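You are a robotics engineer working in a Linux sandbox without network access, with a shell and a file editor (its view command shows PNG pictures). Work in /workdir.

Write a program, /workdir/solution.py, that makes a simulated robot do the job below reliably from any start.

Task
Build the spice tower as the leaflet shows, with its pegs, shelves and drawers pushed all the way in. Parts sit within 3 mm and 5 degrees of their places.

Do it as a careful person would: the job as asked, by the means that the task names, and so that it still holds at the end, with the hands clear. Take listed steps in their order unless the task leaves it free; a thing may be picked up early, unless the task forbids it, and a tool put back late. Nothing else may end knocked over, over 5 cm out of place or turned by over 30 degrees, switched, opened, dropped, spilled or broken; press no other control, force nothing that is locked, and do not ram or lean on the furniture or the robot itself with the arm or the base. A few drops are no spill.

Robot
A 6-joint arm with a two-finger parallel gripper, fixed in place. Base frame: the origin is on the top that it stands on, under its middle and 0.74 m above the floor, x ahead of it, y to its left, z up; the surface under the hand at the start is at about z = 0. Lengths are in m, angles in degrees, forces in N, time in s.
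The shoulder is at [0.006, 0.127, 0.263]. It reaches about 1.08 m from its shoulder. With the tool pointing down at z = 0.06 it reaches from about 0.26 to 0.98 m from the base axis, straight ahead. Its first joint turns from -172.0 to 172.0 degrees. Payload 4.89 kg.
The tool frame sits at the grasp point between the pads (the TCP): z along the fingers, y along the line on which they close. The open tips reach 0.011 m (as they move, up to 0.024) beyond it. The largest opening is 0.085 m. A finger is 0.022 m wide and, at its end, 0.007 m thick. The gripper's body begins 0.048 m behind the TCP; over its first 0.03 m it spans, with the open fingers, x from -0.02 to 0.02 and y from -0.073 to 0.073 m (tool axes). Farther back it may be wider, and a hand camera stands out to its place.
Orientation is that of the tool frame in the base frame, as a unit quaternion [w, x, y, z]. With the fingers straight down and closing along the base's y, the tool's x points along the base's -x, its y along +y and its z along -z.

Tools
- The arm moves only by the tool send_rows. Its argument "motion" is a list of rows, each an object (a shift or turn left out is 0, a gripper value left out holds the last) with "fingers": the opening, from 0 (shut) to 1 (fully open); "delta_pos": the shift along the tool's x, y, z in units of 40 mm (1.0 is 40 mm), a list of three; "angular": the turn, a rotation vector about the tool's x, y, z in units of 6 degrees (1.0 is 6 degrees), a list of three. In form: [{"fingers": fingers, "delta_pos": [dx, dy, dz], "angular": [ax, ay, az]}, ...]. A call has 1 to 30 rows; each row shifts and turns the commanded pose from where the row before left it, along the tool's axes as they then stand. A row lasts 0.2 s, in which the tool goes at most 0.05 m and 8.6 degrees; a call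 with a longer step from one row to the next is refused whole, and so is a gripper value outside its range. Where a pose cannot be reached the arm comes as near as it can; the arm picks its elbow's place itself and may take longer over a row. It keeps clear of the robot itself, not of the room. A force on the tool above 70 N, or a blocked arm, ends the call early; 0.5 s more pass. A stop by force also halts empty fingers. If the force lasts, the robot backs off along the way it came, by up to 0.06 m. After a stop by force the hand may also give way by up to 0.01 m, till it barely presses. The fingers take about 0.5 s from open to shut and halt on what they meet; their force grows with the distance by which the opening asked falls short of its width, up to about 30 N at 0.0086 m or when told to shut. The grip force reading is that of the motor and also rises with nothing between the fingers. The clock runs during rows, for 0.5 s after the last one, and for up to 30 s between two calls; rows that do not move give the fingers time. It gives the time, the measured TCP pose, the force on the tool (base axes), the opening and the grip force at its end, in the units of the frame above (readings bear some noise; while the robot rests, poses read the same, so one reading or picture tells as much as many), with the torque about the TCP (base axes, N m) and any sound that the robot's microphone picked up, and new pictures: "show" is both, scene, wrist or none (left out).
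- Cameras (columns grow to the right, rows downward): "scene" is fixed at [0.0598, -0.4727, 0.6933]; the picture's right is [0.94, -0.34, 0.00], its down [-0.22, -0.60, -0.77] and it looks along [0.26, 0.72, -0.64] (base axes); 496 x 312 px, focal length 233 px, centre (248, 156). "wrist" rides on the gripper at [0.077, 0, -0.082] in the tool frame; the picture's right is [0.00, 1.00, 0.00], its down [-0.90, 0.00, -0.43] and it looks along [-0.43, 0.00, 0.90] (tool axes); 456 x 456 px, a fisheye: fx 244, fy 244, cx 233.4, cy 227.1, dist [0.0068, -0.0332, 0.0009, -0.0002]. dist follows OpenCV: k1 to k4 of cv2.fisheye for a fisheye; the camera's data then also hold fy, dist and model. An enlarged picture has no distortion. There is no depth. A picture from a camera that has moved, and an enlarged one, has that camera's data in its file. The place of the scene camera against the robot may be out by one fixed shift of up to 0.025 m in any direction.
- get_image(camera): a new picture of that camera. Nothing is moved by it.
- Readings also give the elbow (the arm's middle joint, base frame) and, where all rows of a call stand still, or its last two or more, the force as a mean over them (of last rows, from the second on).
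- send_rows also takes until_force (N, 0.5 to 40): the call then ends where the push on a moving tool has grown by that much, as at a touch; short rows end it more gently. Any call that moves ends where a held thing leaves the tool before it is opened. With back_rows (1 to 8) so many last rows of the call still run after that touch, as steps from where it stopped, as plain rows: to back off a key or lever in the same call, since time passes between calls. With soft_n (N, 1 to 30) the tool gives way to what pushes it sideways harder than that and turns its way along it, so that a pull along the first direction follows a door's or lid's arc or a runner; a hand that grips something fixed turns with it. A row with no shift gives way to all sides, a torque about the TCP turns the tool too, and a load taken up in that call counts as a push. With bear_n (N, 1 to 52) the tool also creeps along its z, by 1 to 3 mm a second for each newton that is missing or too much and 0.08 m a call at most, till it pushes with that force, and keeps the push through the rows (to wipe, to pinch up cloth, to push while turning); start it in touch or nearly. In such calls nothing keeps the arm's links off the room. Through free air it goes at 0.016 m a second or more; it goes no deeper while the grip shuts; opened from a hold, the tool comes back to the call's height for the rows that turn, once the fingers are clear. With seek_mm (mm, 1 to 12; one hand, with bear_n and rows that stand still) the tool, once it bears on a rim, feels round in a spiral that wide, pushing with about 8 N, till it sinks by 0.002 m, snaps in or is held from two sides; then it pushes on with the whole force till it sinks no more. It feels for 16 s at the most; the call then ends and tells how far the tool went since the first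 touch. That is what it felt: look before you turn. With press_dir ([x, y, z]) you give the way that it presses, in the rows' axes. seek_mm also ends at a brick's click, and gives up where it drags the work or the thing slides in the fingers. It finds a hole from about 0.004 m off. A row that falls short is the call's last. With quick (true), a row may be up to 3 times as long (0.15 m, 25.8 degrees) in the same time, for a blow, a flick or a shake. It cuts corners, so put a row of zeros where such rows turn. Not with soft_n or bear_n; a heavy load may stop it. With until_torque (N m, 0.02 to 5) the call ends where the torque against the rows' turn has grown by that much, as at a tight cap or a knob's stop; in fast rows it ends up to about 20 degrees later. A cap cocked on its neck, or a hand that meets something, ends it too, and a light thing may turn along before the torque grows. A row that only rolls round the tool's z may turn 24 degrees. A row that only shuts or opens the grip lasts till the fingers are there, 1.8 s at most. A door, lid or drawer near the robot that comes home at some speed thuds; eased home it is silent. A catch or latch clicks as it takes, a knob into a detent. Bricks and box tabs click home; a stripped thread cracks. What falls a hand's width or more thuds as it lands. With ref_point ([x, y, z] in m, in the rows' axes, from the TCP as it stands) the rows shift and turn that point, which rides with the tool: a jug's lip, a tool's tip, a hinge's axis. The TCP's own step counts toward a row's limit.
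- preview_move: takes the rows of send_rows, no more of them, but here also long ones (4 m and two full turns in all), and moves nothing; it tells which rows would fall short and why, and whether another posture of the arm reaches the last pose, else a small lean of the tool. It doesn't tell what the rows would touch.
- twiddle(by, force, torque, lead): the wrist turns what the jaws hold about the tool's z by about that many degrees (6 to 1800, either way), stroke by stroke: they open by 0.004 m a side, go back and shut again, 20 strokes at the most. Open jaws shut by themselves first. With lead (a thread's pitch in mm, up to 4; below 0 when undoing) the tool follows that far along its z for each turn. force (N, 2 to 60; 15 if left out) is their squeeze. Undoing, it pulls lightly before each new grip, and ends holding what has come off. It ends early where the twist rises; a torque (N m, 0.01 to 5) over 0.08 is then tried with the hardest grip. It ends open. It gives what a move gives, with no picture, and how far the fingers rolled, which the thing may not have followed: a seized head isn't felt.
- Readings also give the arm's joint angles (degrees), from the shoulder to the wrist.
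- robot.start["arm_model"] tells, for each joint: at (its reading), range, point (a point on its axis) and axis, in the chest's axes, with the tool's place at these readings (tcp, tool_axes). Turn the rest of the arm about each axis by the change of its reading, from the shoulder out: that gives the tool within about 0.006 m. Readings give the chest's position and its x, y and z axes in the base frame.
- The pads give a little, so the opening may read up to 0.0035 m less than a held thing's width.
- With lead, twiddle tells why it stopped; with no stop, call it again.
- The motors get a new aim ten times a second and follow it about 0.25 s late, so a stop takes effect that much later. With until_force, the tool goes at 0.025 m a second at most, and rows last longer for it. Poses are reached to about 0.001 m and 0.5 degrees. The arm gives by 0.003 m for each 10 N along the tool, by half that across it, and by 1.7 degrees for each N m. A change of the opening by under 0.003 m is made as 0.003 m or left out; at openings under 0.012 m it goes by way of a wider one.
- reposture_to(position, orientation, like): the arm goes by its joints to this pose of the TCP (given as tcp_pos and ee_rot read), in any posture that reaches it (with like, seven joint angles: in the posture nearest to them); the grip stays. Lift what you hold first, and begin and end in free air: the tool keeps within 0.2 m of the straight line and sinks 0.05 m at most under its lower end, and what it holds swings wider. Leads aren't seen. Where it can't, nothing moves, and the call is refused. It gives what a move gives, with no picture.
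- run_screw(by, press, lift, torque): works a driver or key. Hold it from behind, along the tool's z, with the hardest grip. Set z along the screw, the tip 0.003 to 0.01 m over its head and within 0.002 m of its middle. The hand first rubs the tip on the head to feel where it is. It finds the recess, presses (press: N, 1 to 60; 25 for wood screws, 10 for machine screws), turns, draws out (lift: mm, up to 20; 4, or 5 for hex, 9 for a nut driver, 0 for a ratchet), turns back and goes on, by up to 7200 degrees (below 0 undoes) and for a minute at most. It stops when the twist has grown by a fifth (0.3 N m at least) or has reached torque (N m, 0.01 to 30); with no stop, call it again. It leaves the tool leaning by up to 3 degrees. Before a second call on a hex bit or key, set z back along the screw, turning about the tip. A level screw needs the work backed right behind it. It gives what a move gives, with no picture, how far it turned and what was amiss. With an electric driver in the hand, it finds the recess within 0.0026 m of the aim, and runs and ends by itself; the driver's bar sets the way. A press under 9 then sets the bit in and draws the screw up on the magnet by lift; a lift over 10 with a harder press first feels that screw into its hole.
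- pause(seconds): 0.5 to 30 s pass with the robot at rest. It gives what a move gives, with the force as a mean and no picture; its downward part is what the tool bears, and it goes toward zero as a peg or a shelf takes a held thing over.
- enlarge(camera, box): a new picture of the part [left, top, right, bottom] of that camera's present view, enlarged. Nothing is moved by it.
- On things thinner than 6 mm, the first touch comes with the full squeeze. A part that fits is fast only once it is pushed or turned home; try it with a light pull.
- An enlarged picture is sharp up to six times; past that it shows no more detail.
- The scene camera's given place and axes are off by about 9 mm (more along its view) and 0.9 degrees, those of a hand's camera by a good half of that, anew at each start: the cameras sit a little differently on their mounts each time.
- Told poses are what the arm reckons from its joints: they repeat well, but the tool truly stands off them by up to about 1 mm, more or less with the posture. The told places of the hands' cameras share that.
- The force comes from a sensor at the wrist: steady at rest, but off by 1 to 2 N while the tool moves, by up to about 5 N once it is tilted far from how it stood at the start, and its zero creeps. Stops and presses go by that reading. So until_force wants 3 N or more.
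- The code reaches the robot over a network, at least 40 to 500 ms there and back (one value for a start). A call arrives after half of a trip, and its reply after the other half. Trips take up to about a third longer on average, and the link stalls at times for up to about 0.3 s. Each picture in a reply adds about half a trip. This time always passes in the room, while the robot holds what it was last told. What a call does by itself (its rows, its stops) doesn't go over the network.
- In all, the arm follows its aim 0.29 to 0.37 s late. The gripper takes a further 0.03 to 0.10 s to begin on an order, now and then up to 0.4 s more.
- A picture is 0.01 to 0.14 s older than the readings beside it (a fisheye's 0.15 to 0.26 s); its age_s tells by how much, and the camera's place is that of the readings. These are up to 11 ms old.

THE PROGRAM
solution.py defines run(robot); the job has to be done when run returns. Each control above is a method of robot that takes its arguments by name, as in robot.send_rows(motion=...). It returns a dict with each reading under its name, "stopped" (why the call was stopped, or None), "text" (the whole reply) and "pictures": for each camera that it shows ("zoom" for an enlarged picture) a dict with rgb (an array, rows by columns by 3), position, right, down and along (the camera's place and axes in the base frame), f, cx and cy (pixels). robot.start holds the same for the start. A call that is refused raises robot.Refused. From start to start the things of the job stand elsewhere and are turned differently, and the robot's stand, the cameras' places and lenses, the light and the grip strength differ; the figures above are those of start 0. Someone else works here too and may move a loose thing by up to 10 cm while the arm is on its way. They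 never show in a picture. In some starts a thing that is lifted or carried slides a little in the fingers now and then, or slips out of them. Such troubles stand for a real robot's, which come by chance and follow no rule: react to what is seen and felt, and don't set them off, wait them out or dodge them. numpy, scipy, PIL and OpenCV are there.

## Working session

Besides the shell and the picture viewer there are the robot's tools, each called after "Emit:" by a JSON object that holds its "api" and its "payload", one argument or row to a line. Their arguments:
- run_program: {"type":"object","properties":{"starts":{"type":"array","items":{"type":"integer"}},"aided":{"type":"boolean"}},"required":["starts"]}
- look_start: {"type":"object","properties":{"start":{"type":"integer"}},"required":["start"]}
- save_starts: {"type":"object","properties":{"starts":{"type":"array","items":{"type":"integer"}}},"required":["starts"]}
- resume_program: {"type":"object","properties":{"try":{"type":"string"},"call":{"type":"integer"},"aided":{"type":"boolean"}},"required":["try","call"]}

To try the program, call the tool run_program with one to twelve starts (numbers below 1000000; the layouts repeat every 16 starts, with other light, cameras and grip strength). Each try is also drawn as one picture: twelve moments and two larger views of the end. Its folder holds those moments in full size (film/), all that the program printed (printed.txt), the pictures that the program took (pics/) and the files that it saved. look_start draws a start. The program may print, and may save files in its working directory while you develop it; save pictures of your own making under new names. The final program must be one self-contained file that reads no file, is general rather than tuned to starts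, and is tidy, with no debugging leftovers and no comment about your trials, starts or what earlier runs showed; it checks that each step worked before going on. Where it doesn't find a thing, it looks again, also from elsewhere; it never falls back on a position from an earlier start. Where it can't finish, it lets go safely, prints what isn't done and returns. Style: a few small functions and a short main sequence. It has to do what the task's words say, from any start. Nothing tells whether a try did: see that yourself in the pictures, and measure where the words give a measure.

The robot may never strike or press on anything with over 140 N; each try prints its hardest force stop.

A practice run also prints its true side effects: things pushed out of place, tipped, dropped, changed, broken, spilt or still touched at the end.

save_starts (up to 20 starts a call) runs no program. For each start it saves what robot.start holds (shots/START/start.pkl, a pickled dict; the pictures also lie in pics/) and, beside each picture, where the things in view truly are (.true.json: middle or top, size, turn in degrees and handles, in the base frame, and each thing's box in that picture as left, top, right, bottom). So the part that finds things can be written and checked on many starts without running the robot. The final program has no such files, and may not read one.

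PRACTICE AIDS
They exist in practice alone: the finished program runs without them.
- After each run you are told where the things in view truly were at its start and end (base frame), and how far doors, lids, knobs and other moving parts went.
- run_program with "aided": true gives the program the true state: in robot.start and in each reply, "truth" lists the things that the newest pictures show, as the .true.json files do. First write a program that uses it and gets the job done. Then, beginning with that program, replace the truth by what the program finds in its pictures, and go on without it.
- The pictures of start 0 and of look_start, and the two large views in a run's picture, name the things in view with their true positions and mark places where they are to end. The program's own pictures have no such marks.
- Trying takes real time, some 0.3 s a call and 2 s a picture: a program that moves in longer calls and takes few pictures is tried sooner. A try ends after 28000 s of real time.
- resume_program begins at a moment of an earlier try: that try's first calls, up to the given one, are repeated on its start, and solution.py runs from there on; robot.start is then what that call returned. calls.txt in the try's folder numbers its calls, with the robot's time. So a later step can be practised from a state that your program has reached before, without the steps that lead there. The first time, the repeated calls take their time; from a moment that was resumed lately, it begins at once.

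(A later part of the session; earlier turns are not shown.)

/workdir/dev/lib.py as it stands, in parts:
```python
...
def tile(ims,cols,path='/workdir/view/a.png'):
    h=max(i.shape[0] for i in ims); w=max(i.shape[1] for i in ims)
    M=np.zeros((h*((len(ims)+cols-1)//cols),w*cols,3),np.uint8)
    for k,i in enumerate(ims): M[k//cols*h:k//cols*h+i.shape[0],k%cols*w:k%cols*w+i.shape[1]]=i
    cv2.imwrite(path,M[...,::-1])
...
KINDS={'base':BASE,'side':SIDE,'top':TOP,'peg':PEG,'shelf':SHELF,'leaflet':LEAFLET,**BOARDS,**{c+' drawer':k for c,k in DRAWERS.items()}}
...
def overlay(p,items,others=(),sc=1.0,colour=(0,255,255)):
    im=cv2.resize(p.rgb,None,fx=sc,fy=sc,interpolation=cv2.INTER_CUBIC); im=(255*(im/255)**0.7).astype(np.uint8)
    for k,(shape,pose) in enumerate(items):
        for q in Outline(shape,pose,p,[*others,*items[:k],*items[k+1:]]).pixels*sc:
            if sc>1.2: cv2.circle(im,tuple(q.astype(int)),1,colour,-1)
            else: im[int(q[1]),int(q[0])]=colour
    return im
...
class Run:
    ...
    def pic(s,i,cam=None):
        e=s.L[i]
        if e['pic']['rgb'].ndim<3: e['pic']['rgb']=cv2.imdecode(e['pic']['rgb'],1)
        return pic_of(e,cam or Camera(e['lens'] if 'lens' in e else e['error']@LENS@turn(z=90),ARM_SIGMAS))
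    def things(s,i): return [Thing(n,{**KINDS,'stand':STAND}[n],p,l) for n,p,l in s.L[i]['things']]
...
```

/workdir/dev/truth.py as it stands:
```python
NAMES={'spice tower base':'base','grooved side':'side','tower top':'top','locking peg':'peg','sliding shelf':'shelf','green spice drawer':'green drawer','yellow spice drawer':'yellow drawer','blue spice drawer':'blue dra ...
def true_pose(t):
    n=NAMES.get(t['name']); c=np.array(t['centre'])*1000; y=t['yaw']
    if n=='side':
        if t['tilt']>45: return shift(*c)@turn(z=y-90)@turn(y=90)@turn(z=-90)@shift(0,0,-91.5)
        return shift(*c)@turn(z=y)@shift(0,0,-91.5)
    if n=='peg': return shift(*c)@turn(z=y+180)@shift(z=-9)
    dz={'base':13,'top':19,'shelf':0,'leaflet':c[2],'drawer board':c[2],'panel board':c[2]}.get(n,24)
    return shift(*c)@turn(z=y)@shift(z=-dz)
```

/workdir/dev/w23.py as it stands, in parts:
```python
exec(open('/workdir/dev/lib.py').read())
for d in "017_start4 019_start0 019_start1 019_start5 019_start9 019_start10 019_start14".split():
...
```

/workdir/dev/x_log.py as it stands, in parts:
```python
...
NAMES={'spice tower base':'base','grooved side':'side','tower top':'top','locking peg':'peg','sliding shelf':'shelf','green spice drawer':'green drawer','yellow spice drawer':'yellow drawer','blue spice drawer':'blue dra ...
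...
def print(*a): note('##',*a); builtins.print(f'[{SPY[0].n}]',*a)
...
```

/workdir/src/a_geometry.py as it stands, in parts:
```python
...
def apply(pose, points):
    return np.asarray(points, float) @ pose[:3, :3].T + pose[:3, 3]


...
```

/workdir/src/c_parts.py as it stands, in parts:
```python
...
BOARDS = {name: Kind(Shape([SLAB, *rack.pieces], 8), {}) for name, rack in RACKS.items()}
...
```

```bash
cd /workdir && for s in 2 5 10 22 23 27; do echo == $s; grep -E " tower " runs/020_start$s/log.txt | grep -v Setback | awk '{print $1,$2,$5,$6,$7,$8}' | sed 's/np.float64//g' | tr '\n' ' ' | cut -c1-1500; echo; done
```

```text
== 2
[179 p76 [43.52, 43.52] [ 0.1 [182 p78 [45.46, 45.46] [-0.2 -0.3 [194 p80 [45.51, 45.51] [ 0.6 [194 p80 [45.4, 45.4] [ 0.1 [207 p85 [39.5, 39.5] [ 0.1 [210 p87 [38.45, 38.45] [-0.3 -0.3 [222 p89 [42.43, 42.43] [-1.6 0.3 [222 p89 [47.44, 47.44] [ 0.7 [234 p94 [40.12, 41.12] [ 0.3 [237 p96 [37.1, 38.1] [ 0.1 [251 p98 [41.25, 41.25] [-0.1 -0.9 [251 p98 [39.3, 39.3] [-0.3 0.5 [264 p103 [44.12, 44.12] [ 0.4 [267 p105 [48.13, 48.13] [-0. 0.3 [278 p106 [31.1, 31.1] [ 1. [287 p108 [41.25, 41.25] [-1.1 0. [287 p108 [38.32, 38.32] [-0.4 -0.1 [300 p113 [40.11, 40.11] [-0.1 1.5 [303 p115 [36.14, 36.14] [ 0.1 [314 p116 [48.1, 47.1] [ 0. [323 p118 [44.24, 44.24] [ 0.3 [323 p118 [43.28, 43.28] [ 0.7 [335 p123 [25.13, 22.13] [ 0.8 [338 p125 [22.11, 22.11] [-0.3 -0.5 [351 p127 [23.11, 22.11] [ 0.1 [354 p129 [26.11, 26.11] [ 0.1 [369 p130 [37.13, 37.13] [-0.3 -0.4 [380 p132 [30.24, 31.24] [ 0. [380 p132 [38.25, 38.25] [ 0. [392 p137 [30.14, 30.14] [ 0.1 [395 p139 [27.18, 27.18] [-0. 0.1 [410 p140 [37.2, 37.2] [-0.4 0.2 [421 p142 [35.33, 34.33] [-0.6 -0.3 [421 p142 [38.3, 38.3] [ 1.4 [455 p153 [16.05, 16.05] [-0.1 0.4 [458 p155 [28.06, 25.06] [-0.6 0.4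 [473 p156 [38.04, 40.04] [ 0.4 [483 p158 [33.16, 33.16] [-0.3 0.4 [483 p158 [31.16, 30.16] [ 0.5 [516 p169 [2.05, 3.05] [-0. 0.2 [519 p171 [20.05, 18.05] [ 0. [539 p177 [-0.96, 0.04] [-0.4 0.1 [542 p179 [22.05, 22.05] [-0.2 0.3 [557 p180 [31.1, 32.1] [ 0.3 [567 p182 [35.24, 35.24] [-0.2 -1.2 [567 p182 [38.22, 38.22] [ 0.3 [579 p187 [26.12, 26.12]

== 5
[140 p58 [39.52, 39.52] [ 0.7 [143 p60 [43.46, 43.46] [-0.1 -0.2 [155 p62 [42.51, 42.51] [ 0.2 [155 p62 [45.49, 45.49] [-1.3 0.2 [168 p67 [39.48, 39.48] [ 0.6 [171 p69 [38.46, 37.46] [ 0.2 [178 p71 [36.47, 34.47] [-0.5 -0.7 [181 p73 [37.46, 36.46] [ 0.1 [187 p75 [36.48, 35.48] [ 0.4 [190 p77 [37.46, 35.46] [-0.4 -0.2 [202 p79 [43.47, 43.47] [ 0.1 [202 p79 [45.47, 45.47] [-0. 1.2 [214 p84 [39.15, 38.15] [-0.1 -0.7 [217 p86 [36.11, 36.11] [ 0.3 [231 p88 [37.26, 38.26] [ 0.7 [231 p88 [35.3, 35.3] [-0.8 0.3 [245 p93 [33.15, 33.15] [ 0.3 [248 p95 [43.17, 43.17] [ 0.5 [259 p96 [43.12, 40.12] [-0.1 0.1 [268 p98 [41.26, 41.26] [-0.4 -0.8 [268 p98 [37.33, 37.33] [-0.5 0.4 [280 p103 [40.09, 40.09] [ 0.4 [283 p105 [47.12, 47.12] [ 0.2 [289 p107 [36.12, 38.12] [ 5.1 [292 p109 [40.12, 40.12] [1.1 0.1 [298 p111 [7.13, 13.12] [ 0. [323 p120 [2.09, 8.11] [ 0. [343 p126 [4.09, 9.1] [ 0. [363 p132 [2.09, 7.16] [ 0. [383 p138 [4.09, 12.11] [ 0. 

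== 10
[114 p50 [39.52, 39.52] [-0.1 -0.3 [117 p52 [42.46, 43.46] [-0.5 -0.2 [129 p54 [38.51, 38.51] [ 0.5 [129 p54 [50.36, 50.36] [ 0.7 [142 p59 [41.44, 41.44] [-1.4 -0.9 [145 p61 [40.43, 40.43] [ 0.4 [157 p63 [42.4, 42.4] [ 0.2 [157 p63 [50.45, 50.45] [ 0.1 [171 p68 [42.12, 42.12] [ 0.3 [174 p70 [35.12, 36.12] [-0.6 -0.1 [188 p72 [43.24, 42.24] [ 0.9 [188 p72 [39.31, 39.31] [-1.2 0.1 [201 p77 [42.11, 43.11] [ 0.1 [204 p79 [48.13, 48.13] [-0.6 -0.7 [215 p80 [46.11, 45.11] [ 0.3 [224 p82 [43.24, 43.24] [ 1.3 [224 p82 [38.29, 38.29] [-0.9 0.9 [258 p93 [37.14, 35.14] [-0.9 -0.8 [261 p95 [44.16, 44.16] [-0.1 0.2 [272 p96 [54.11, 55.11] [ 0.1 [281 p98 [42.23, 41.23] [ 0.6 [281 p98 [43.28, 43.28] [ 0.5 [294 p103 [11.22, 10.22] [ 0. [316 p109 [8.21, 8.21] [ 0. [338 p115 [12.22, 12.22] [ 0. [360 p121 [26.23, 13.22] [-0.5 1.6 [363 p123 [19.21, 19.21] [-0. 0. [385 p129 [23.23, -1.79] [ 0.1 [388 p131 [12.21, 13.21] [0. 0. [410 p137 [-9.77, -8.77] [0. 0. 

== 22
[115 p50 [45.52, 44.52] [-0. 0.4 [118 p52 [45.46, 45.46] [ 0.2 [130 p54 [45.51, 44.51] [ 0.8 [130 p54 [46.4, 46.4] [-1.2 0.7 [143 p59 [38.49, 38.49] [ 0.8 [146 p61 [41.46, 40.46] [-0.4 -0.2 [158 p63 [40.45, 40.45] [-0.6 0.1 [158 p63 [39.45, 39.45] [-0.5 0. [170 p68 [41.12, 41.12] [-0. -0.7 [173 p70 [38.11, 38.11] [ 0.2 [187 p72 [38.25, 38.25] [-0.2 0.3 [187 p72 [37.29, 37.29] [-0.1 1. [199 p77 [47.09, 48.09] [ 1.2 [202 p79 [46.13, 46.13] [-0.5 -0.1 [213 p80 [32.11, 32.11] [ 0.3 [222 p82 [42.25, 42.25] [-0.6 0.1 [222 p82 [37.33, 38.33] [-0.2 0.5 [234 p87 [35.14, 35.14] [ 0.5 [237 p89 [45.16, 45.16] [-0. -0.2 [248 p90 [45.11, 45.11] [0.1 0.2 [257 p92 [42.24, 42.23] [ 0.2 [257 p92 [40.29, 41.29] [-0.6 -0.5 [269 p97 [7.17, 5.16] [-0. 0. [289 p103 [5.17, 5.17] [-0. 0. [309 p109 [10.16, 11.16] [-0. 0. [329 p115 [10.17, 9.17] [-0.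 0. [349 p121 [6.16, 4.17] [-0. 0. [369 p127 [5.17, 6.17] [-0. 0. 

== 23
[138 p58 [45.53, 45.53] [-0.6 -1.6 [141 p60 [45.46, 46.46] [ 0.5 [153 p62 [43.51, 43.51] [ 0.2 [153 p62 [43.49, 43.49] [-1.3 -1. [166 p67 [31.51, 39.49] [ 2. [169 p69 [33.48, 33.48] [-0.3 0.5 [181 p71 [38.43, 38.43] [-1.6 -0.9 [181 p71 [39.46, 39.46] [ 1.2 [193 p76 [35.12, 36.12] [ 0. [196 p78 [38.12, 38.12] [ 0. [210 p80 [37.25, 37.25] [ 1.2 [210 p80 [37.3, 38.3] [-1.8 -0.6 [222 p85 [30.13, 30.13] [ 0.8 [225 p87 [38.16, 37.16] [ 0.4 [236 p88 [34.11, 33.11] [-0.1 -0.5 [245 p90 [41.25, 41.25] [ 0.4 [245 p90 [38.33, 38.33] [-1.3 -1.1 [258 p95 [38.13, 38.13] [-0.6 2.3 [261 p97 [41.16, 40.16] [-0. 0.1 [272 p98 [45.11, 45.11] [-0.4 -0.1 [281 p100 [43.24, 43.24] [-0.1 -0.7 [281 p100 [42.28, 42.28] [ 1.6 [293 p105 [12.17, 11.17] [-0. 0. [313 p111 [17.17, 17.17] [-0. 0. [333 p117 [16.17, 16.17] [-0. 0. [353 p123 [16.17, 16.17] [-0. 0. [373 p129 [12.17, 12.17] [-0. 0. [393 p135 [15.17, 15.17] [-0. 0. 

== 27
[137 p57 [43.51, 43.51] [ 0.2 [140 p59 [44.46, 45.46] [-0.3 0.1 [152 p61 [43.51, 43.51] [ 0.2 [152 p61 [46.48, 45.48] [-0.3 0.3 [165 p66 [38.51, 38.51] [ 0.2 [168 p68 [37.45, 37.45] [-0.3 0.2 [180 p70 [47.47, 47.47] [-0.4 -0.2 [180 p70 [45.46, 45.46] [ 0.4 [192 p75 [46.18, 46.18] [ 0.6 [195 p77 [46.12, 46.12] [-0.3 -0. [209 p79 [38.24, 39.24] [ 0.1 [209 p79 [41.29, 41.29] [-0.3 -0.7 [222 p84 [35.15, 35.15] [ 0.4 [225 p86 [42.17, 42.17] [ 0.3 [236 p87 [44.11, 44.11] [ 0.8 [245 p89 [41.25, 41.25] [-0.9 0.2 [245 p89 [41.33, 41.33] [-0.6 -0.9 [258 p94 [30.14, 30.14] [-0.3 0.8 [261 p96 [44.16, 44.16] [-0.1 -0.1 [269 p98 [21.16, 32.16] [ 7.8 [272 p100 [43.16, 45.16] [-7.5 -0.3 [283 p101 [54.11, 53.11] [-0.7 0.1 [292 p103 [44.24, 44.24] [ 0.1 [292 p103 [45.3, 45.3] [ 0.7 [304 p108 [5.24, 4.23] [ 0. [324 p114 [11.22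, 11.22] [ 0. [344 p120 [0.24, 8.24] [ 0. [364 p126 [-2.77, -2.77] [ 0. [384 p132 [9.24, 1.23] [ 0. [404 p138 [-1.76, -2.77] [ 0. 
```

```bash
cd /workdir && cat dev/lib.py | head -70; cat > dev/show2.py <<'E'
"show2.py run:i ... : pictures of several runs with the believed things drawn in (raw with r suffix)"
exec(open('/workdir/dev/lib.py').read())
ims=[]; RS={}
for a in sys.argv[1:]:
    r,i=a.split(':'); raw=i.endswith('r'); i=int(i.rstrip('r')); R=RS[r]=RS.get(r) or Run(r)
    p=R.pic(i); e=R.L[i]; T=R.things(i); n=R.L[min(i+1,len(R.L)-1)]
    it=[(t.kind.shape,t.pose) for t in T if not t.lost and t.name not in ('stand',*BOARDS) and not (t.name==e['load'])]
    if e['load']: it.append((KINDS[e['load']].shape,e['T']@(n['hold'] if n['load'] else e['hold'])))
    im=overlay(p,[] if raw else it); cv2.putText(im,f"{a} {e['tag']}",(4,14),0,.5,(255,0,255),1); ims.append(im)
tile(ims,min(3,len(ims)))
E
python dev/show2.py 020_start22:97 020_start22:97r 020_start10:103 020_start5:111 020_start2:169 020_start27:108
```

```text
import glob,pickle,sys,time,json
def _load(g):
    for f in sorted(glob.glob('/workdir/src/[a-z]_*.py')):
        exec(compile(open(f).read(),f,'exec'),g)
_load(globals())
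np.set_printoptions(precision=2,suppress=True,linewidth=170)
def tile(ims,cols,path='/workdir/view/a.png'):
    h=max(i.shape[0] for i in ims); w=max(i.shape[1] for i in ims)
    M=np.zeros((h*((len(ims)+cols-1)//cols),w*cols,3),np.uint8)
    for k,i in enumerate(ims): M[k//cols*h:k//cols*h+i.shape[0],k%cols*w:k%cols*w+i.shape[1]]=i
    cv2.imwrite(path,M[...,::-1])
exec(open('/workdir/dev/truth.py').read())
KINDS={'base':BASE,'side':SIDE,'top':TOP,'peg':PEG,'shelf':SHELF,'leaflet':LEAFLET,**BOARDS,**{c+' drawer':k for c,k in DRAWERS.items()}}
def survey_dir(l): return f'/workdir/runs/010_start{l}' if l<4 else f'/workdir/runs/011_start{l+16}'
def layout(l):
    T=[Thing(n,KINDS.get(n,DRAWER),p) for n,p in pickle.load(open(survey_dir(l)+'/things.pkl','rb'))]
    T=[t for t in T if t.name!='leaflet']+[t for t in T if t.name=='leaflet'][:1]
    for t in T:
        if t.name=='peg' and t.pose[2,3]<-1: t.pose=shift(z=9)@t.pose@turn(x=90)@shift(z=-9)
    if l==3: [t for t in T if 'yellow' in t.name][0].pose=shift(856,-589,4)@turn(z=-29)
    return T
def why(arm,pose,width,ignore=None):
    q=joints_for(pose)
    if q is None:
        R=JOINT_RANGES.copy(); JOINT_RANGES[:]=[-999,999]; q=joints_for(pose); JOINT_RANGES[:]=R
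        return f'ik{None if q is None else [(i+1,round(v)) for i,v in enumerate(q) if not R[i,0]<=v<=R[i,1]]}'
    g=arm.clearance(pose,width,ignore)
    if g>0: return ''
    T=arm.things; out=[]; H=globals()['SAFE_HEIGHT']; globals()['SAFE_HEIGHT']=-1e4
    for t in [None]+T:
        if t is ignore and t: continue
        arm.things=[t] if t else []
        h=arm.clearance(pose,width)
        if h<=0: out.append(f"{t.name if t else 'table'}{h:.0f}")
        if h<=0 and not t: break
    arm.things=T; globals()['SAFE_HEIGHT']=H
    return ','.join(out) or f'zone{g:.0f}' 
def why_take(arm,t,pose,k):
    tool=pose@k.pose
    for i,(p,w) in enumerate([(tool,k.width),(shift(z=25)@tool,k.width)]+[(tool@shift(z=-b),k.opening) for b in (0,30,60)]):
        r=why(arm,p,w,t)
        if r: return f'{i}:{r}'
    return 'ok' 
def survey_log(l): return pickle.load(open(survey_dir(l)+'/log.pkl','rb'))
class Fake:
    def __init__(s,l): s.start=pickle.load(open(f'/workdir/shots/{l}/start.pkl','rb'))
def pic_of(e,cam):
    p=Picture(e['pic'],cam,e['T'],e['w']); p.rgb=e['pic']['rgb']; return p
def overlay(p,items,others=(),sc=1.0,colour=(0,255,255)):
    im=cv2.resize(p.rgb,None,fx=sc,fy=sc,interpolation=cv2.INTER_CUBIC); im=(255*(im/255)**0.7).astype(np.uint8)
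    for k,(shape,pose) in enumerate(items):
        for q in Outline(shape,pose,p,[*others,*items[:k],*items[k+1:]]).pixels*sc:
            if sc>1.2: cv2.circle(im,tuple(q.astype(int)),1,colour,-1)
            else: im[int(q[1]),int(q[0])]=colour
    return im
def perr(shape,a,b,sym=()):
    "middle error in world, rotation error deg (min over symmetries)"
    d=apply(a,shape.middle)-apply(b,shape.middle)
    r=min((between(b@S,a)[3:] for S in (np.eye(4),*sym)),key=norm)
    return np.r_[d,r]
def load(s,run='014'):
    L=pickle.load(open(f'/workdir/runs/{run}_start{s}/log.pkl','rb')); cam=Camera(np.eye(4),SWIVEL_SIGMAS); P={}
    for e in L: P.setdefault(e['tag'],[]).append(pic_of(e,cam))
    return L,P,cam
def middles(s,run='014'):
    "true middles by name from all the truths in the log"
    d={}
    for e in pickle.load(open(f'/workdir/runs/{run}_start{s}/log.pkl','rb')):
        for t in e['truth'] or []:
            n=NAMES.get(t['name']); c=np.array(t['centre'])*1000
```

View /workdir/view/a.png

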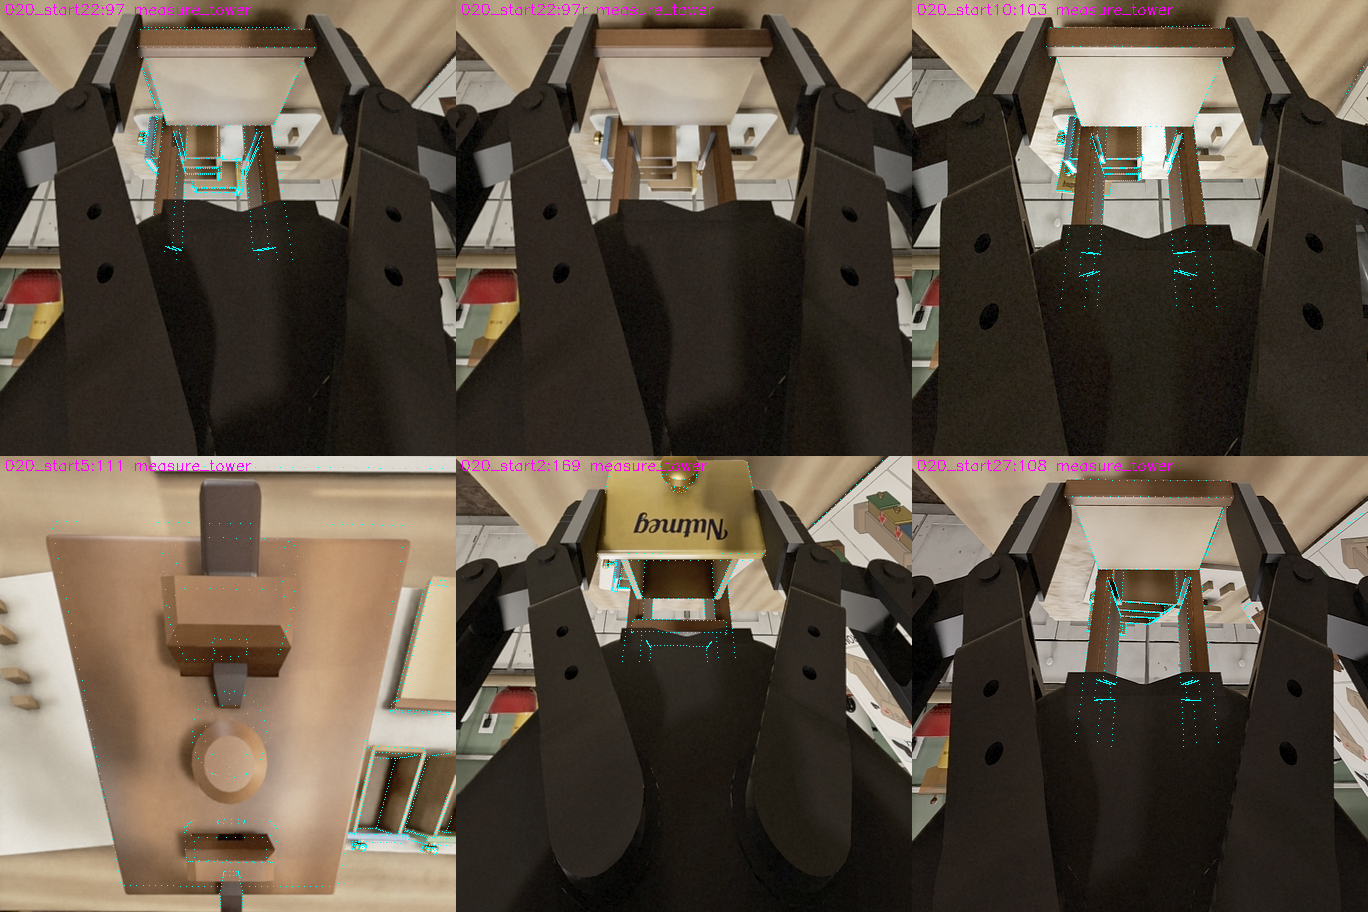

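```bash
cd /workdir && r(){ awk -v a=$2 -v b=$3 '{n=substr($1,2)+0; if(n>=a&&n<=b) print}' runs/020_start$1/log.txt | sed 's/  */ /g' | cut -c1-${4:-170}; }; echo == 5; r 5 268 308; echo == 0; grep -nE "spot peg|take|STEP" runs/020_start0/log.txt | sed 's/  */ /g' | cut -c1-150 | head -24; echo == 3;  grep -nE "spot peg|take|STEP" runs/020_start3/log.txt | sed 's/  */ /g' | cut -c1-150 | head -16
```

```text
== 5
[268 p98 t705] tower [41.26, 41.26] [-0.4 -0.8 -0.4 -0. 0. -0.3] err[-0.5 0.6 -0.8] tilt 0.1/0
[268 p98 t705] tower [37.33, 37.33] [-0.5 0.4 -0.1 0.1 0.1 -0. ] err[-0.1 1.1 -0.9] tilt 0.1/0
[268 p98 t705] inspect peg [38.46, 39.46] [-0.9 0.4 -0.3 -0.4 -0.2 -0.1] err[ 0.1 0.3 -0.8] tilt 0.4/0
[268 p98 t705] STEP 4 peg cpu 246.93
[268 p98 t705] take peg 1
[271 p99 t712] confirm peg [31.61] [ 0.6 0.2 -0.1 -0. 0. -0.6] err[-0.3 1. -0.7] tilt 0.2/0
[273 p99 t717] ease -0.26 off [ 0.1 0.1 0.2 0.1 -0. -0.1] F [ 0.1 -0.2 0.2]
[274 p100 t717] confirm peg [30.6] [ 0.4 -0.2 -0.1 -0. 0. -0.1] err[-0.1 1.4 -0.7] tilt 0.2/0
[277 p101 t720] hold [32.51, 32.51, 33.51, 31.51, 31.51] [ 0.1 -0. 0. -0. -0.2 0. ] err[-0.1 0.9 -1.3] tilt 0.2/0
[277 p101 t720] insert
[279 p102 t724] hold [32.51, 32.51, 32.51, 33.51, 38.51] [ 1.1 -0.1 -0.5 -0. -3. 0.1] err[ 0. 0.5 -1.9] tilt 2.6/0
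[280 p103 t724] tower [40.09, 40.09] [ 0.4 -0.6 -0.3 -0.1 -0.2 0.1] err[-0.7 0.7 -1.2] tilt 0.1/0
[282 p104 t728] hold [29.49, 37.49, 35.49, 35.49, 33.49] [ 3.2 -0.1 -2.3 -0. -3.1 0.1] err[0.3 2.9 0.5] tilt 0.1/3
[283 p105 t728] tower [47.12, 47.12] [ 0.2 0.4 0. 0.1 -0. -0.1] err[-0.2 0.5 -1.1] tilt 0.1/0
[286 p105 t735] ease 16.79 off [-0. 0. 0. 0. -0. -0.] F [ 0. 0.3 -0.3] [-1.1 -0.2 -1.9]
[288 p106 t737] hold [29.52, 29.52, 29.52, 29.52, 29.52] [ 3.1 -0.1 -2.4 -0. -3.1 0.1] err[-0.5 3.1 0.6] tilt 0.1/3
[289 p107 t737] tower [36.12, 38.12] [ 5.1 -0.3 1.5 0. 0.4 0.5] err[-0.5 -4.7 0.3] tilt 0.3/0
[291 p108 t740] hold [36.44, 34.44, 36.44, 36.43, 35.42] [ 3.1 -0.1 -2.4 -0. -3.2 0.1] err[-0.5 2.8 0.4] tilt 0.2/4
[292 p109 t740] tower [40.12, 40.12] [1.1 0.1 0.8 0. 0. 0. ] err[-0.3 -5.8 1.1] tilt 0.3/0
[295 p109 t748] ease 16.61 off [-0.5 0.2 -0.2 -0.1 -0.1 0. ] F [-1. -0.2 -0.2] [-1.4 1.8 -0.9]
[297 p110 t749] hold [28.5, 28.5, 28.5, 28.5, 28.5] [ 3.1 -0.1 -2.5 0. -3.2 0.1] err[0.2 3.3 1. ] tilt 0.8/4
[298 p111 t749] tower [7.13, 13.12] [ 0. 0. -0. -0. -0. -0.] err[-0.3 -4.8 -0.9] tilt 0.3/2
[298 p111 t749] done w 13.90
[298 p111 t749] ## Setback: the tower is not where it was.
[298 p111 t749] lay_down
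[300 p112 t754] hold [1.52, 34.4, 11.52, 27.51, 10.5] [-2. -0.1 -3.6 0. -3.2 0.1] err[-0. -1. -3.4] tilt 0.3/20
[302 p112 t758] stop stopped in row 6: the force on the tool changed by as much a None
[302 p112 t758] ease 4.70 off [ 0. 0. -0. -0. -0. 0.] F [ 0.3 -0.2 -0.1]
[304 p112 t761] done w 25.90
[304 p112 t761] STEP 4 peg cpu 256.27
[304 p112 t761] take peg 1
[307 p113 t764] confirm peg [1.6] [ 0. 0. -0. -0. -0. 0.] err[-0. -4.9 3. ] tilt 0.5/0
[307 p113 t764] ## Setback: the peg is not where it was.
[307 p113 t764] STEP 4 peg cpu 256.66
== 0
10:[41 p19 t152] spot peg True [0.49] [ 605. -117. 11.] err[ 0.1 1.1 -1.3] tilt 90.0/90
11:[45 p21 t188] spot peg False [0.13] [579. -31. 8.] 
12:[49 p23 t202] spot peg False [0.3] [ 605. -117. 10.] 
13:[53 p25 t217] spot peg False [0.19] [ 656. -305. 12.] 
14:[58 p27 t238] spot peg False [0.27] [ 494. -186. 9.] 
15:[66 p31 t282] spot peg True [0.52] [ 546. -176. 16.] err[ 0.9 0.1 -0.6] tilt 0.1/0
23:[99 p47 t415] take base 0
34:[124 p55 t486] STEP 0 side cpu 261.07
35:[124 p55 t486] take side 0
50:[151 p64 t550] STEP 1 side cpu 268.86
51:[151 p64 t550] take side 0
66:[179 p73 t608] STEP 2 top cpu 277.29
67:[179 p73 t608] take top 0
82:[209 p82 t672] STEP 3 peg cpu 285.01
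83:[209 p82 t672] take peg 0
102:[244 p92 t740] STEP 4 peg cpu 292.22
103:[244 p92 t740] ## Setback: the peg cannot be taken the right way.
104:[244 p92 t740] STEP 4 peg cpu 296.34
105:[248 p94 t757] spot peg True [0.42] [ 616. -109. 6.] err[-0.3 0.7 -0.6] tilt 90.0/90
106:[248 p94 t757] ## Setback: the peg cannot be taken the right way.
107:[248 p94 t757] STEP 4 peg cpu 307.94
108:[252 p96 t775] spot peg True [0.43] [ 616. -109. 6.] err[-0.6 0.8 -0.5] tilt 90.0/90
109:[252 p96 t775] ## Setback: the peg cannot be taken the right way.
110:[252 p96 t775] STEP 4 peg cpu 321.94
== 3
10:[41 p19 t158] spot peg True [0.49] [ 321. -553. 16.] err[ 0.5 0.2 -0.7] tilt 0.0/0
11:[45 p21 t193] spot peg True [0.55] [ 352. -455. 6.] err[ 0.7 0.1 -0.6] tilt 90.0/90
19:[78 p37 t328] STEP 0 side cpu 187.30
20:[78 p37 t328] take side 0
35:[106 p46 t395] STEP 1 side cpu 195.22
36:[106 p46 t395] take side 0
51:[133 p55 t448] STEP 2 top cpu 202.65
52:[133 p55 t448] take top 0
67:[162 p64 t506] STEP 3 peg cpu 210.31
68:[162 p64 t506] take peg 0
87:[199 p74 t588] STEP 4 peg cpu 218.50
88:[199 p74 t588] ## Setback: the peg cannot be taken the right way.
89:[199 p74 t588] STEP 4 peg cpu 222.86
90:[203 p76 t602] spot peg True [0.45] [ 352. -454. 6.] err[ 0.9 0.3 -0.6] tilt 90.0/90
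91:[203 p76 t602] ## Setback: the peg cannot be taken the right way.
92:[203 p76 t602] STEP 4 peg cpu 236.63
```

```bash
cd /workdir && r(){ awk -v a=$2 -v b=$3 '{n=substr($1,2)+0; if(n>=a&&n<=b) print}' runs/020_start$1/log.txt | sed 's/  */ /g' | cut -c1-${4:-170}; }; echo == 14; r 14 200 272 130;  echo == 8; grep -nE "take peg" runs/020_start8/log.txt; r 8 250 290 200
```

```text
== 14
[200 p77 t589] ease -0.04 off [-0.2 -0.1 0. 0.2 0. 0. ] F [0.2 1. 0.2] [-0.8 0.9 -0.2] [-1. 1.2 -0.2] [-1.1 1.7 -0.5] [-0.3 -0.1 -
[202 p77 t592] done w 42.50
[206 p79 t599] tower [42.25, 42.25] [ 0.2 -0.5 -0.8 -0.1 -0.1 -0.2] err[-0.7 1.7 -0.8] tilt 0.1/0
[206 p79 t599] tower [42.31, 42.31] [-0.3 1.2 0.1 0.2 0.1 0. ] err[ 0.6 1.6 -0.7] tilt 0.1/0
[206 p79 t599] inspect top [43.45, 43.45] [-0. -0.2 -0.5 0.1 0.2 0. ] err[-0.1 0.5 -1.2] tilt 0.4/0
[206 p79 t599] STEP 3 peg cpu 233.54
[206 p79 t599] take peg 0
[209 p80 t606] confirm peg [46.46] [-0.2 0.3 -0. -0. -0.1 -0.1] err[ 0.6 0.6 -0.7] tilt 0.2/0
[211 p80 t611] ease -0.59 off [ 0. -0.3 0.4 0.1 -0.1 0. ] F [-0.9 1.2 -0.2]
[212 p81 t611] confirm peg [44.43] [ 0.6 0.1 0.1 0. 0.1 -0. ] err[-0. 0.5 -0.6] tilt 0.2/0
[215 p82 t614] hold [37.24, 39.23, 36.24, 37.24, 37.23] [-0.8 0.1 -0.7 -0. 0.1 -0.2] err[-0.1 0. -0.4] tilt 0.2/0
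[215 p82 t614] insert
[216 p82 t618] stop stopped in row 7: the held thing left the tool; the commande None
[216 p82 t618] done w 0.00
[216 p82 t618] ## Setback: the peg slipped out of the fingers.
[216 p82 t618] STEP 3 peg cpu 235.52
[220 p84 t625] spot peg False [0.21] [ 237. -566. 9.] 
[228 p88 t669] spot peg True [0.57] [ 221. -648. 8.] err[-0.4 0.3 -0.5] tilt 179.9/180
[228 p88 t669] take peg 101
[231 p89 t698] confirm peg [28.69] [ 0.2 -0.8 -0.1 -0. 0. -0.3] err[-0.1 -0.4 -0.4] tilt 180.0/180
[233 p89 t703] ease 0.41 off [-0.1 -0.1 -0.2 0. 0. -0.1] F [-0.2 -0.7 0.6]
[234 p90 t703] confirm peg [37.68] [ 0.6 0.4 -0. -0. -0.1 0.2] err[-0.8 -0.5 -0.4] tilt 180.0/180
[237 p91 t707] hold [24.62, 21.62, 26.62, 23.64, 24.64] [ 0.3 0.2 0.1 -0.1 -0.1 0.1] err[-0.4 0.4 -0.4] tilt 179.8/180
[237 p91 t707] lay_down
[239 p92 t714] hold [32.63, 32.62, 30.62, 32.63, 33.64] [ 0.2 0.4 0.1 -0.2 0.1 0.1] err[ 0.6 -0. -0. ] tilt 110.1/110
[243 p92 t722] ease 1.18 off [-0.3 0.1 -0.6 0.1 0. 0. ] F [-0.5 -0.5 1. ] [-0.4 -0.3 0.6] [-1.7 -0. -1.3]
[245 p92 t726] done w 50.00
[249 p94 t732] spot peg True [0.52] [ 186. -537. 11.] err[-0. 1.1 -0.5] tilt 90.0/90
[249 p94 t732] take peg 40
[252 p95 t762] confirm peg [41.64] [ 0.7 -0. -0.1 -0. 0.2 -0. ] err[ 0.7 1.2 -0.6] tilt 90.0/90
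[254 p95 t767] ease 0.32 off [-0.1 -0.2 -0.2 -0.3 0. 0.1] F [-0.5 0.2 0.1]
[255 p96 t767] confirm peg [43.64] [-0.2 0.1 0.4 -0. 0.1 0. ] err[ 0.5 0.8 -0.5] tilt 90.0/90
[258 p97 t770] hold [44.55, 44.55, 44.54, 44.54, 44.54] [-0. 0.1 0. -0. 0.2 0. ] err[0.6 0.6 0.2] tilt 89.5/90
[258 p97 t770] lay_down
[260 p98 t773] hold [43.54, 43.54, 44.54, 43.54, 43.54] [-0.1 0.1 -0. -0.1 0.4 0. ] err[ 0.4 1.3 -0.2] tilt 89.9/90
[264 p98 t781] ease 1.06 off [ 0.2 0.2 -0.6 -0.1 0.1 0.1] F [-0.4 1.3 0. ] [ 1.3 1.4 -0.2] [ 0.6 -0.1 -3. ]
[266 p98 t784] done w 30.00
[270 p100 t790] spot peg True [0.59] [ 186. -537. 11.] err[ 0.8 0.7 -0.6] tilt 90.0/90
[270 p100 t790] take peg 40
== 8
52:[147 p60 t491] take peg 41
111:[253 p93 t728] take peg 0
[253 p93 t728] tower [35.25, 36.25] [ 0.7 -0. -1.2 -0. -0.1 -0.1] err[-1. 0. -1.4] tilt 0.1/0
[253 p93 t728] tower [37.3, 37.3] [-0.9 -0.2 -0. -0. 0.1 0.1] err[-1.3 0.9 -1.4] tilt 0.0/0
[253 p93 t728] inspect top [40.45, 40.45] [-0. -0.2 -0.8 0.1 0.3 -0.2] err[-1.4 -0.2 -2.1] tilt 0.3/0
[253 p93 t728] STEP 3 peg cpu 277.85
[253 p93 t728] take peg 0
[257 p94 t740] confirm peg [44.55] [ 0.1 -0.2 -0. -0. 0. -0.2] err[-0.6 0.6 -0.7] tilt 0.2/0
[259 p94 t746] ease -0.37 off [ 0.1 -0.2 0.2 0. 0. -0. ] F [-0. -0.9 0.5]
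[260 p95 t746] confirm peg [44.51] [ 0.1 -0.2 -0.1 -0. -0. 0.2] err[-0.7 0.4 -0.8] tilt 0.2/0
[263 p96 t749] hold [40.24, 40.24, 40.24, 40.24, 40.24] [-0.3 0.1 -0.1 -0. 0.1 -0.1] err[-0.8 0.7 -0.9] tilt 0.3/0
[263 p96 t749] insert
[265 p97 t757] hold [20.24, 23.24, 29.4, 23.24, 23.24] [-0.2 0.3 0.3 -0.2 1.1 0.2] err[-0.7 0.2 -0.9] tilt 1.0/1
[266 p98 t757] tower [28.12, 26.12] [ 0.6 0.7 1. 0. -0.1 -0.2] err[-0.6 0.3 -0.4] tilt 0.1/0
[268 p99 t760] hold [36.42, 37.42, 36.42, 36.42, 37.42] [-0.3 0.4 0.4 -0.2 1.4 0.3] err[-0.4 0.8 -1. ] tilt 0.5/1
[269 p100 t760] tower [11.15, 24.14] [11.5 1.6 1.9 0. 0.2 2.4] err[ 1.5 -11.1 0.4] tilt 0.1/1
[275 p100 t773] ease 0.08 off [ 0. -0.2 -0. 0. -0. 0.1] F [ 0.6 -1.2 -0.2] [-0.3 -0.5 0.1] [-0.5 -1. 0.7] [-0.1 -1. 0.4] [-0.4 -0.7 0.4]
[277 p100 t777] done w 26.00
[277 p100 t777] push_home
[280 p101 t780] tower [2.11, 32.11] [-10.8 -2. -2.2 -0.1 -0.1 -2.9] err[-1.4 -0.5 -0.7] tilt 0.1/0
[283 p101 t788] ease -0.01 off [ 0. 0. 0.2 -0. -0.1 -0. ] F [0.4 0.1 0.1] [ 0.1 -0.4 0.1]
[285 p101 t791] done w 0.00
[289 p103 t798] tower [40.25, 40.25] [ 0.1 0.5 -0.5 -0. -0. 1.1] err[-0.9 -0.6 -1.2] tilt 0.1/0
[289 p103 t798] tower [37.33, 37.33] [-1.8 -0.3 -0.3 -0. 0.2 0.1] err[-1.3 1.1 -1.5] tilt 0.3/0
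[289 p103 t798] inspect peg [16.45, 12.33] False err[172.1 88. 193. ] tilt 0.3/90
[289 p103 t798] ## Setback: the peg is not in its place.
[289 p103 t798] STEP 3 peg cpu 285.42
```

```bash
cd /workdir && python dev/show2.py 020_start5:102 020_start5:104 020_start5:108 020_start8:97 020_start8:98 020_start8:100
```

```text
(no output)
```

View /workdir/view/a.png

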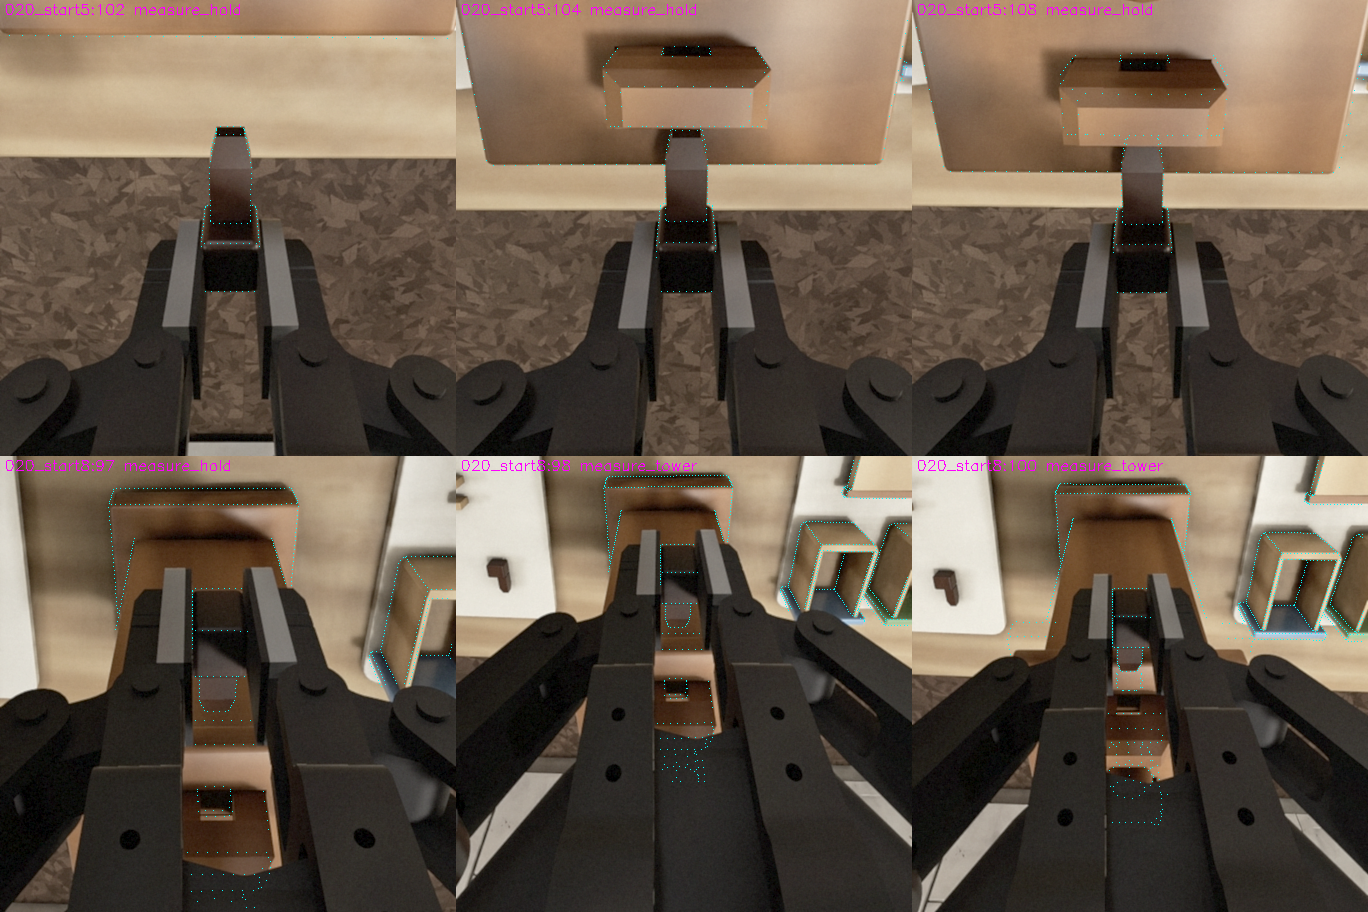

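```bash
cd /workdir && ls runs/020_start8 | head; sed -n 264,277p runs/020_start8/calls.txt | cut -c1-200; cat > /tmp/q.py <<'E'
exec(open('/workdir/dev/lib.py').read())
for run,ids in (('020_start8',range(96,104)),('020_start5',range(101,112))):
    R=Run(run)
    for i in ids:
        e=R.L[i]; out=[]
        for t in e['truth']:
            n=NAMES.get(t['name'])
            if n in('peg','top','base','side') and (t['centre'][2]>0.1 or n=='base'): out.append(f"{n}{np.array(t['centre'])*1000}t{t['tilt']}y{t['yaw']}")
        print(i,e['tag'][8:],'tcp',e['T'][:3,3].round(1),' '.join(out).replace('.',''))
E
python /tmp/q.py
```

```text
calls.txt
film
film.png
log.pkl
log.txt
pics
printed.txt
snaps.pkl
solution.py
264 756.6 s send_rows
265 756.8 s enlarge
266 757.5 s enlarge
267 760.5 s send_rows
268 760.6 s enlarge
269 761.1 s enlarge
270 763.7 s send_rows
271 765.6 s send_rows
272 767.6 s send_rows
273 769.5 s send_rows
274 771.4 s send_rows
275 773.4 s send_rows
276 774.5 s send_rows
277 776.6 s send_rows
96 hold tcp [ 219.  -516.6   59.2] base[ 358 -484   13]t0y-870 side[ 360 -516  118]t0y-870 side[ 356 -451  118]t0y930 top[ 358 -483  209]t0y-870
97 hold tcp [ 350.1 -367.7  225.9] base[ 358 -484   13]t0y-870 side[ 360 -516  118]t0y-870 peg[ 352 -385  208]t1y930 side[ 356 -451  118]t0y930 top[ 358 -483  209]t0y-870
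98 tower tcp [ 350.1 -367.7  225.9] base[ 358 -484   13]t0y-870 side[ 360 -516  118]t0y-870 peg[ 352 -385  208]t1y930 side[ 356 -451  118]t0y930 top[ 358 -483  209]t0y-870
99 hold tcp [ 352.5 -400.8  226.7] base[ 358 -484   14]t1y-870 side[ 360 -523  118]t4y-870 peg[ 354 -419  209]t1y930 side[ 357 -457  120]t4y930 top[ 359 -496  211]t1y-870
100 tower tcp [ 352.5 -400.8  226.7] base[ 358 -484   14]t1y-870 side[ 360 -523  118]t4y-870 peg[ 354 -419  209]t1y930 side[ 357 -457  120]t4y930 top[ 359 -496  211]t1y-870
101 tower tcp [ 345.9 -357.4  229.2] base[ 358 -484   13]t0y-860 side[ 360 -517  118]t0y-860 side[ 356 -451  118]t0y940 top[ 358 -484  209]t0y-870
102  tcp [ 351.3 -428.   388.4] base[ 358 -484   13]t0y-860 side[ 360 -517  118]t0y-860 side[ 356 -451  118]t0y940 top[ 358 -484  209]t0y-870
103  tcp [ 375.8 -442.6  388.6] base[ 358 -484   13]t0y-860 side[ 360 -517  118]t0y-860 side[ 356 -451  118]t0y940 top[ 358 -484  209]t0y-870
101 hold tcp [ 209.4 -524.3   58.9] base[ 402 -433   13]t0y-900 side[ 402 -466  118]t0y-900 peg[ 402 -397  209]t0y900 side[ 402 -400  118]t0y900 top[ 402 -433  209]t0y900
102 hold tcp [ 403.3 -548.1  226.5] base[ 402 -433   13]t0y-900 side[ 402 -466  118]t0y-900 peg[ 402 -397  209]t0y900 side[ 402 -400  118]t0y900 peg[ 403 -531  210]t0y-900 top[ 402 -433  209]t0y900
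103 tower tcp [ 403.3 -548.1  226.5] base[ 402 -433   13]t0y-900 side[ 402 -466  118]t0y-900 peg[ 402 -397  209]t0y900 side[ 402 -400  118]t0y900 peg[ 403 -532  210]t0y-900 top[ 402 -433  209]t0y900
104 hold tcp [ 402.5 -515.5  226.2] base[ 402 -433   13]t0y-900 side[ 402 -466  118]t0y-900 peg[ 402 -397  209]t0y900 side[ 402 -400  118]t0y900 peg[ 402 -498  210]t3y-900 top[ 402 -433  209]t0y900
105 tower tcp [ 402.5 -515.5  226.2] base[ 402 -433   13]t0y-900 side[ 402 -466  118]t0y-900 peg[ 402 -397  209]t0y900 side[ 402 -400  118]t0y900 peg[ 402 -498  210]t3y-900 top[ 402 -433  209]t0y900
106 hold tcp [ 402.7 -521.2  224.1] base[ 402 -433   13]t0y-900 side[ 402 -469  118]t2y-900 peg[ 402 -403  212]t2y900 side[ 402 -403  119]t2y900 peg[ 403 -504  208]t3y-900 top[ 402 -440  210]t2y900
107 tower tcp [ 402.7 -521.2  224.1] base[ 402 -433   13]t0y-900 side[ 402 -469  118]t2y-900 peg[ 402 -403  212]t2y900 side[ 402 -403  119]t2y900 peg[ 403 -504  208]t3y-900 top[ 402 -440  210]t2y900
108 hold tcp [ 402.9 -522.5  223.9] base[ 402 -433   13]t0y-900 side[ 402 -470  118]t3y-900 peg[ 402 -405  212]t3y900 side[ 402 -404  120]t2y900 peg[ 403 -505  208]t4y-890 top[ 402 -441  211]t2y900
109 tower tcp [ 402.9 -522.5  223.9] base[ 402 -433   13]t0y-900 side[ 402 -470  118]t3y-900 peg[ 402 -404  212]t3y900 side[ 402 -404  120]t2y900 peg[ 403 -505  208]t4y-890 top[ 402 -441  211]t2y900
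110 hold tcp [ 403.7 -529.2  223.3] base[ 402 -434   15]t2y-890 side[ 402 -474  118]t4y-890 peg[ 402 -411  214]t4y910 side[ 401 -408  122]t4y910 peg[ 403 -512  207]t4y-890 top[ 402 -448  212]t4y910
111 tower tcp [ 403.7 -529.2  223.3] base[ 402 -434   15]t2y-890 side[ 402 -474  118]t4y-890 peg[ 402 -411  214]t4y910 side[ 401 -408  122]t4y910 peg[ 403 -512  207]t4y-890 top[ 402 -447  212]t4y910
```

```bash
cd /workdir && sed -n 70,140p dev/lib.py; cat dev/truth.py; cat > dev/slides.py <<'E'
exec(open('/workdir/dev/lib.py').read())
np.set_printoptions(precision=1,suppress=True,linewidth=200)
for d in sorted(glob.glob('/workdir/runs/0[12]*_start*')):
    if int(d.split('/')[-1][:3])<17 or not glob.glob(d+'/log.txt'): continue
    R=Run(d.split('/')[-1]); first=None; lastd=0
    for i,e in enumerate(R.L):
        if e['tag']=='confirm' and e['truth']: pre=e; first=None; continue
        if e['tag']!='measure_hold' or not e['truth']: continue
        k=KINDS[e['load']]; m=apply(e['T']@e['hold'],k.shape.middle)
        c=[t for t in e['truth'] if NAMES.get(t['name'])==e['load']]
        if not c: continue
        t=min(c,key=lambda t:norm(np.array(t['centre'])*1000-m)); loc=apply(inv(e['T']),np.array(t['centre'])*1000)
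        if first is None:
            m0=apply(pre['T']@e['hold'],k.shape.middle); c=[u for u in pre['truth'] if NAMES.get(u['name'])==e['load']]
            if not c: continue
            u=min(c,key=lambda t:norm(np.array(t['centre'])*1000-m0)); first=apply(inv(pre['T']),np.array(u['centre'])*1000); lastd=np.zeros(3)
        dd=loc-first
        if norm(dd-lastd)>2.2:
            print(d[-11:],i,e['load'],'moved(tool)',dd-lastd,'gravity(tool)',-e['T'][2,:3],'tilt',t['tilt'],'believed',round(float(np.degrees(np.arccos(np.clip((e['T']@e['hold'])[2,2],-1,1))))),'com(tool)',first); lastd=dd
E
python dev/slides.py
```

```text
            n=NAMES.get(t['name']); c=np.array(t['centre'])*1000
            if n and not any(norm(c-x[0])<15 for x in d.get(n,[])): d.setdefault(n,[]).append((c,t))
    return d
def show(res,kind,tr,n=3):
    out=[]; seen=[]
    for r,q in res:
        m=apply(q,kind.shape.middle)
        if any(norm(m-x)<25 for x in seen): continue
        seen.append(m); d=min(norm(m-x) for x in tr); out.append(f"{r*100:.0f}"+(f'*{d:.0f}' if d<25 else ''))
    return ' '.join(out[:n])

class Run:
    def __init__(s,d):
        s.L=pickle.load(open(f'/workdir/runs/{d}/log.pkl','rb'))
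    def pic(s,i,cam=None):
        e=s.L[i]
        if e['pic']['rgb'].ndim<3: e['pic']['rgb']=cv2.imdecode(e['pic']['rgb'],1)
        return pic_of(e,cam or Camera(e['lens'] if 'lens' in e else e['error']@LENS@turn(z=90),ARM_SIGMAS))
    def things(s,i): return [Thing(n,{**KINDS,'stand':STAND}[n],p,l) for n,p,l in s.L[i]['things']]
    def truth(s,i,name): return [t for t in s.L[i]['truth'] or [] if NAMES.get(t['name'])==name]
NAMES={'spice tower base':'base','grooved side':'side','tower top':'top','locking peg':'peg','sliding shelf':'shelf','green spice drawer':'green drawer','yellow spice drawer':'yellow drawer','blue spice drawer':'blue drawer','spice tower leaflet':'leaflet','tower drawer board':'drawer board','tower panel board':'panel board'}
def true_pose(t):
    n=NAMES.get(t['name']); c=np.array(t['centre'])*1000; y=t['yaw']
    if n=='side':
        if t['tilt']>45: return shift(*c)@turn(z=y-90)@turn(y=90)@turn(z=-90)@shift(0,0,-91.5)
        return shift(*c)@turn(z=y)@shift(0,0,-91.5)
    if n=='peg': return shift(*c)@turn(z=y+180)@shift(z=-9)
    dz={'base':13,'top':19,'shelf':0,'leaflet':c[2],'drawer board':c[2],'panel board':c[2]}.get(n,24)
    return shift(*c)@turn(z=y)@shift(z=-dz)
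/017_start4 163 shelf moved(tool) [-1.9 -1.4 -0.6] gravity(tool) [ 0.3 -0.1  0.9] tilt 2 believed 3 com(tool) [-37.1  -0.5  24.3]Traceback (most recent call last):
  File "/workdir/dev/slides.py", line 5, in <module>
    R=Run(d.split('/')[-1]); first=None; lastd=0
  File "<string>", line 83, in __init__
FileNotFoundError: [Errno 2] No such file or directory: '/workdir/runs/018_start4/log.pkl'
```

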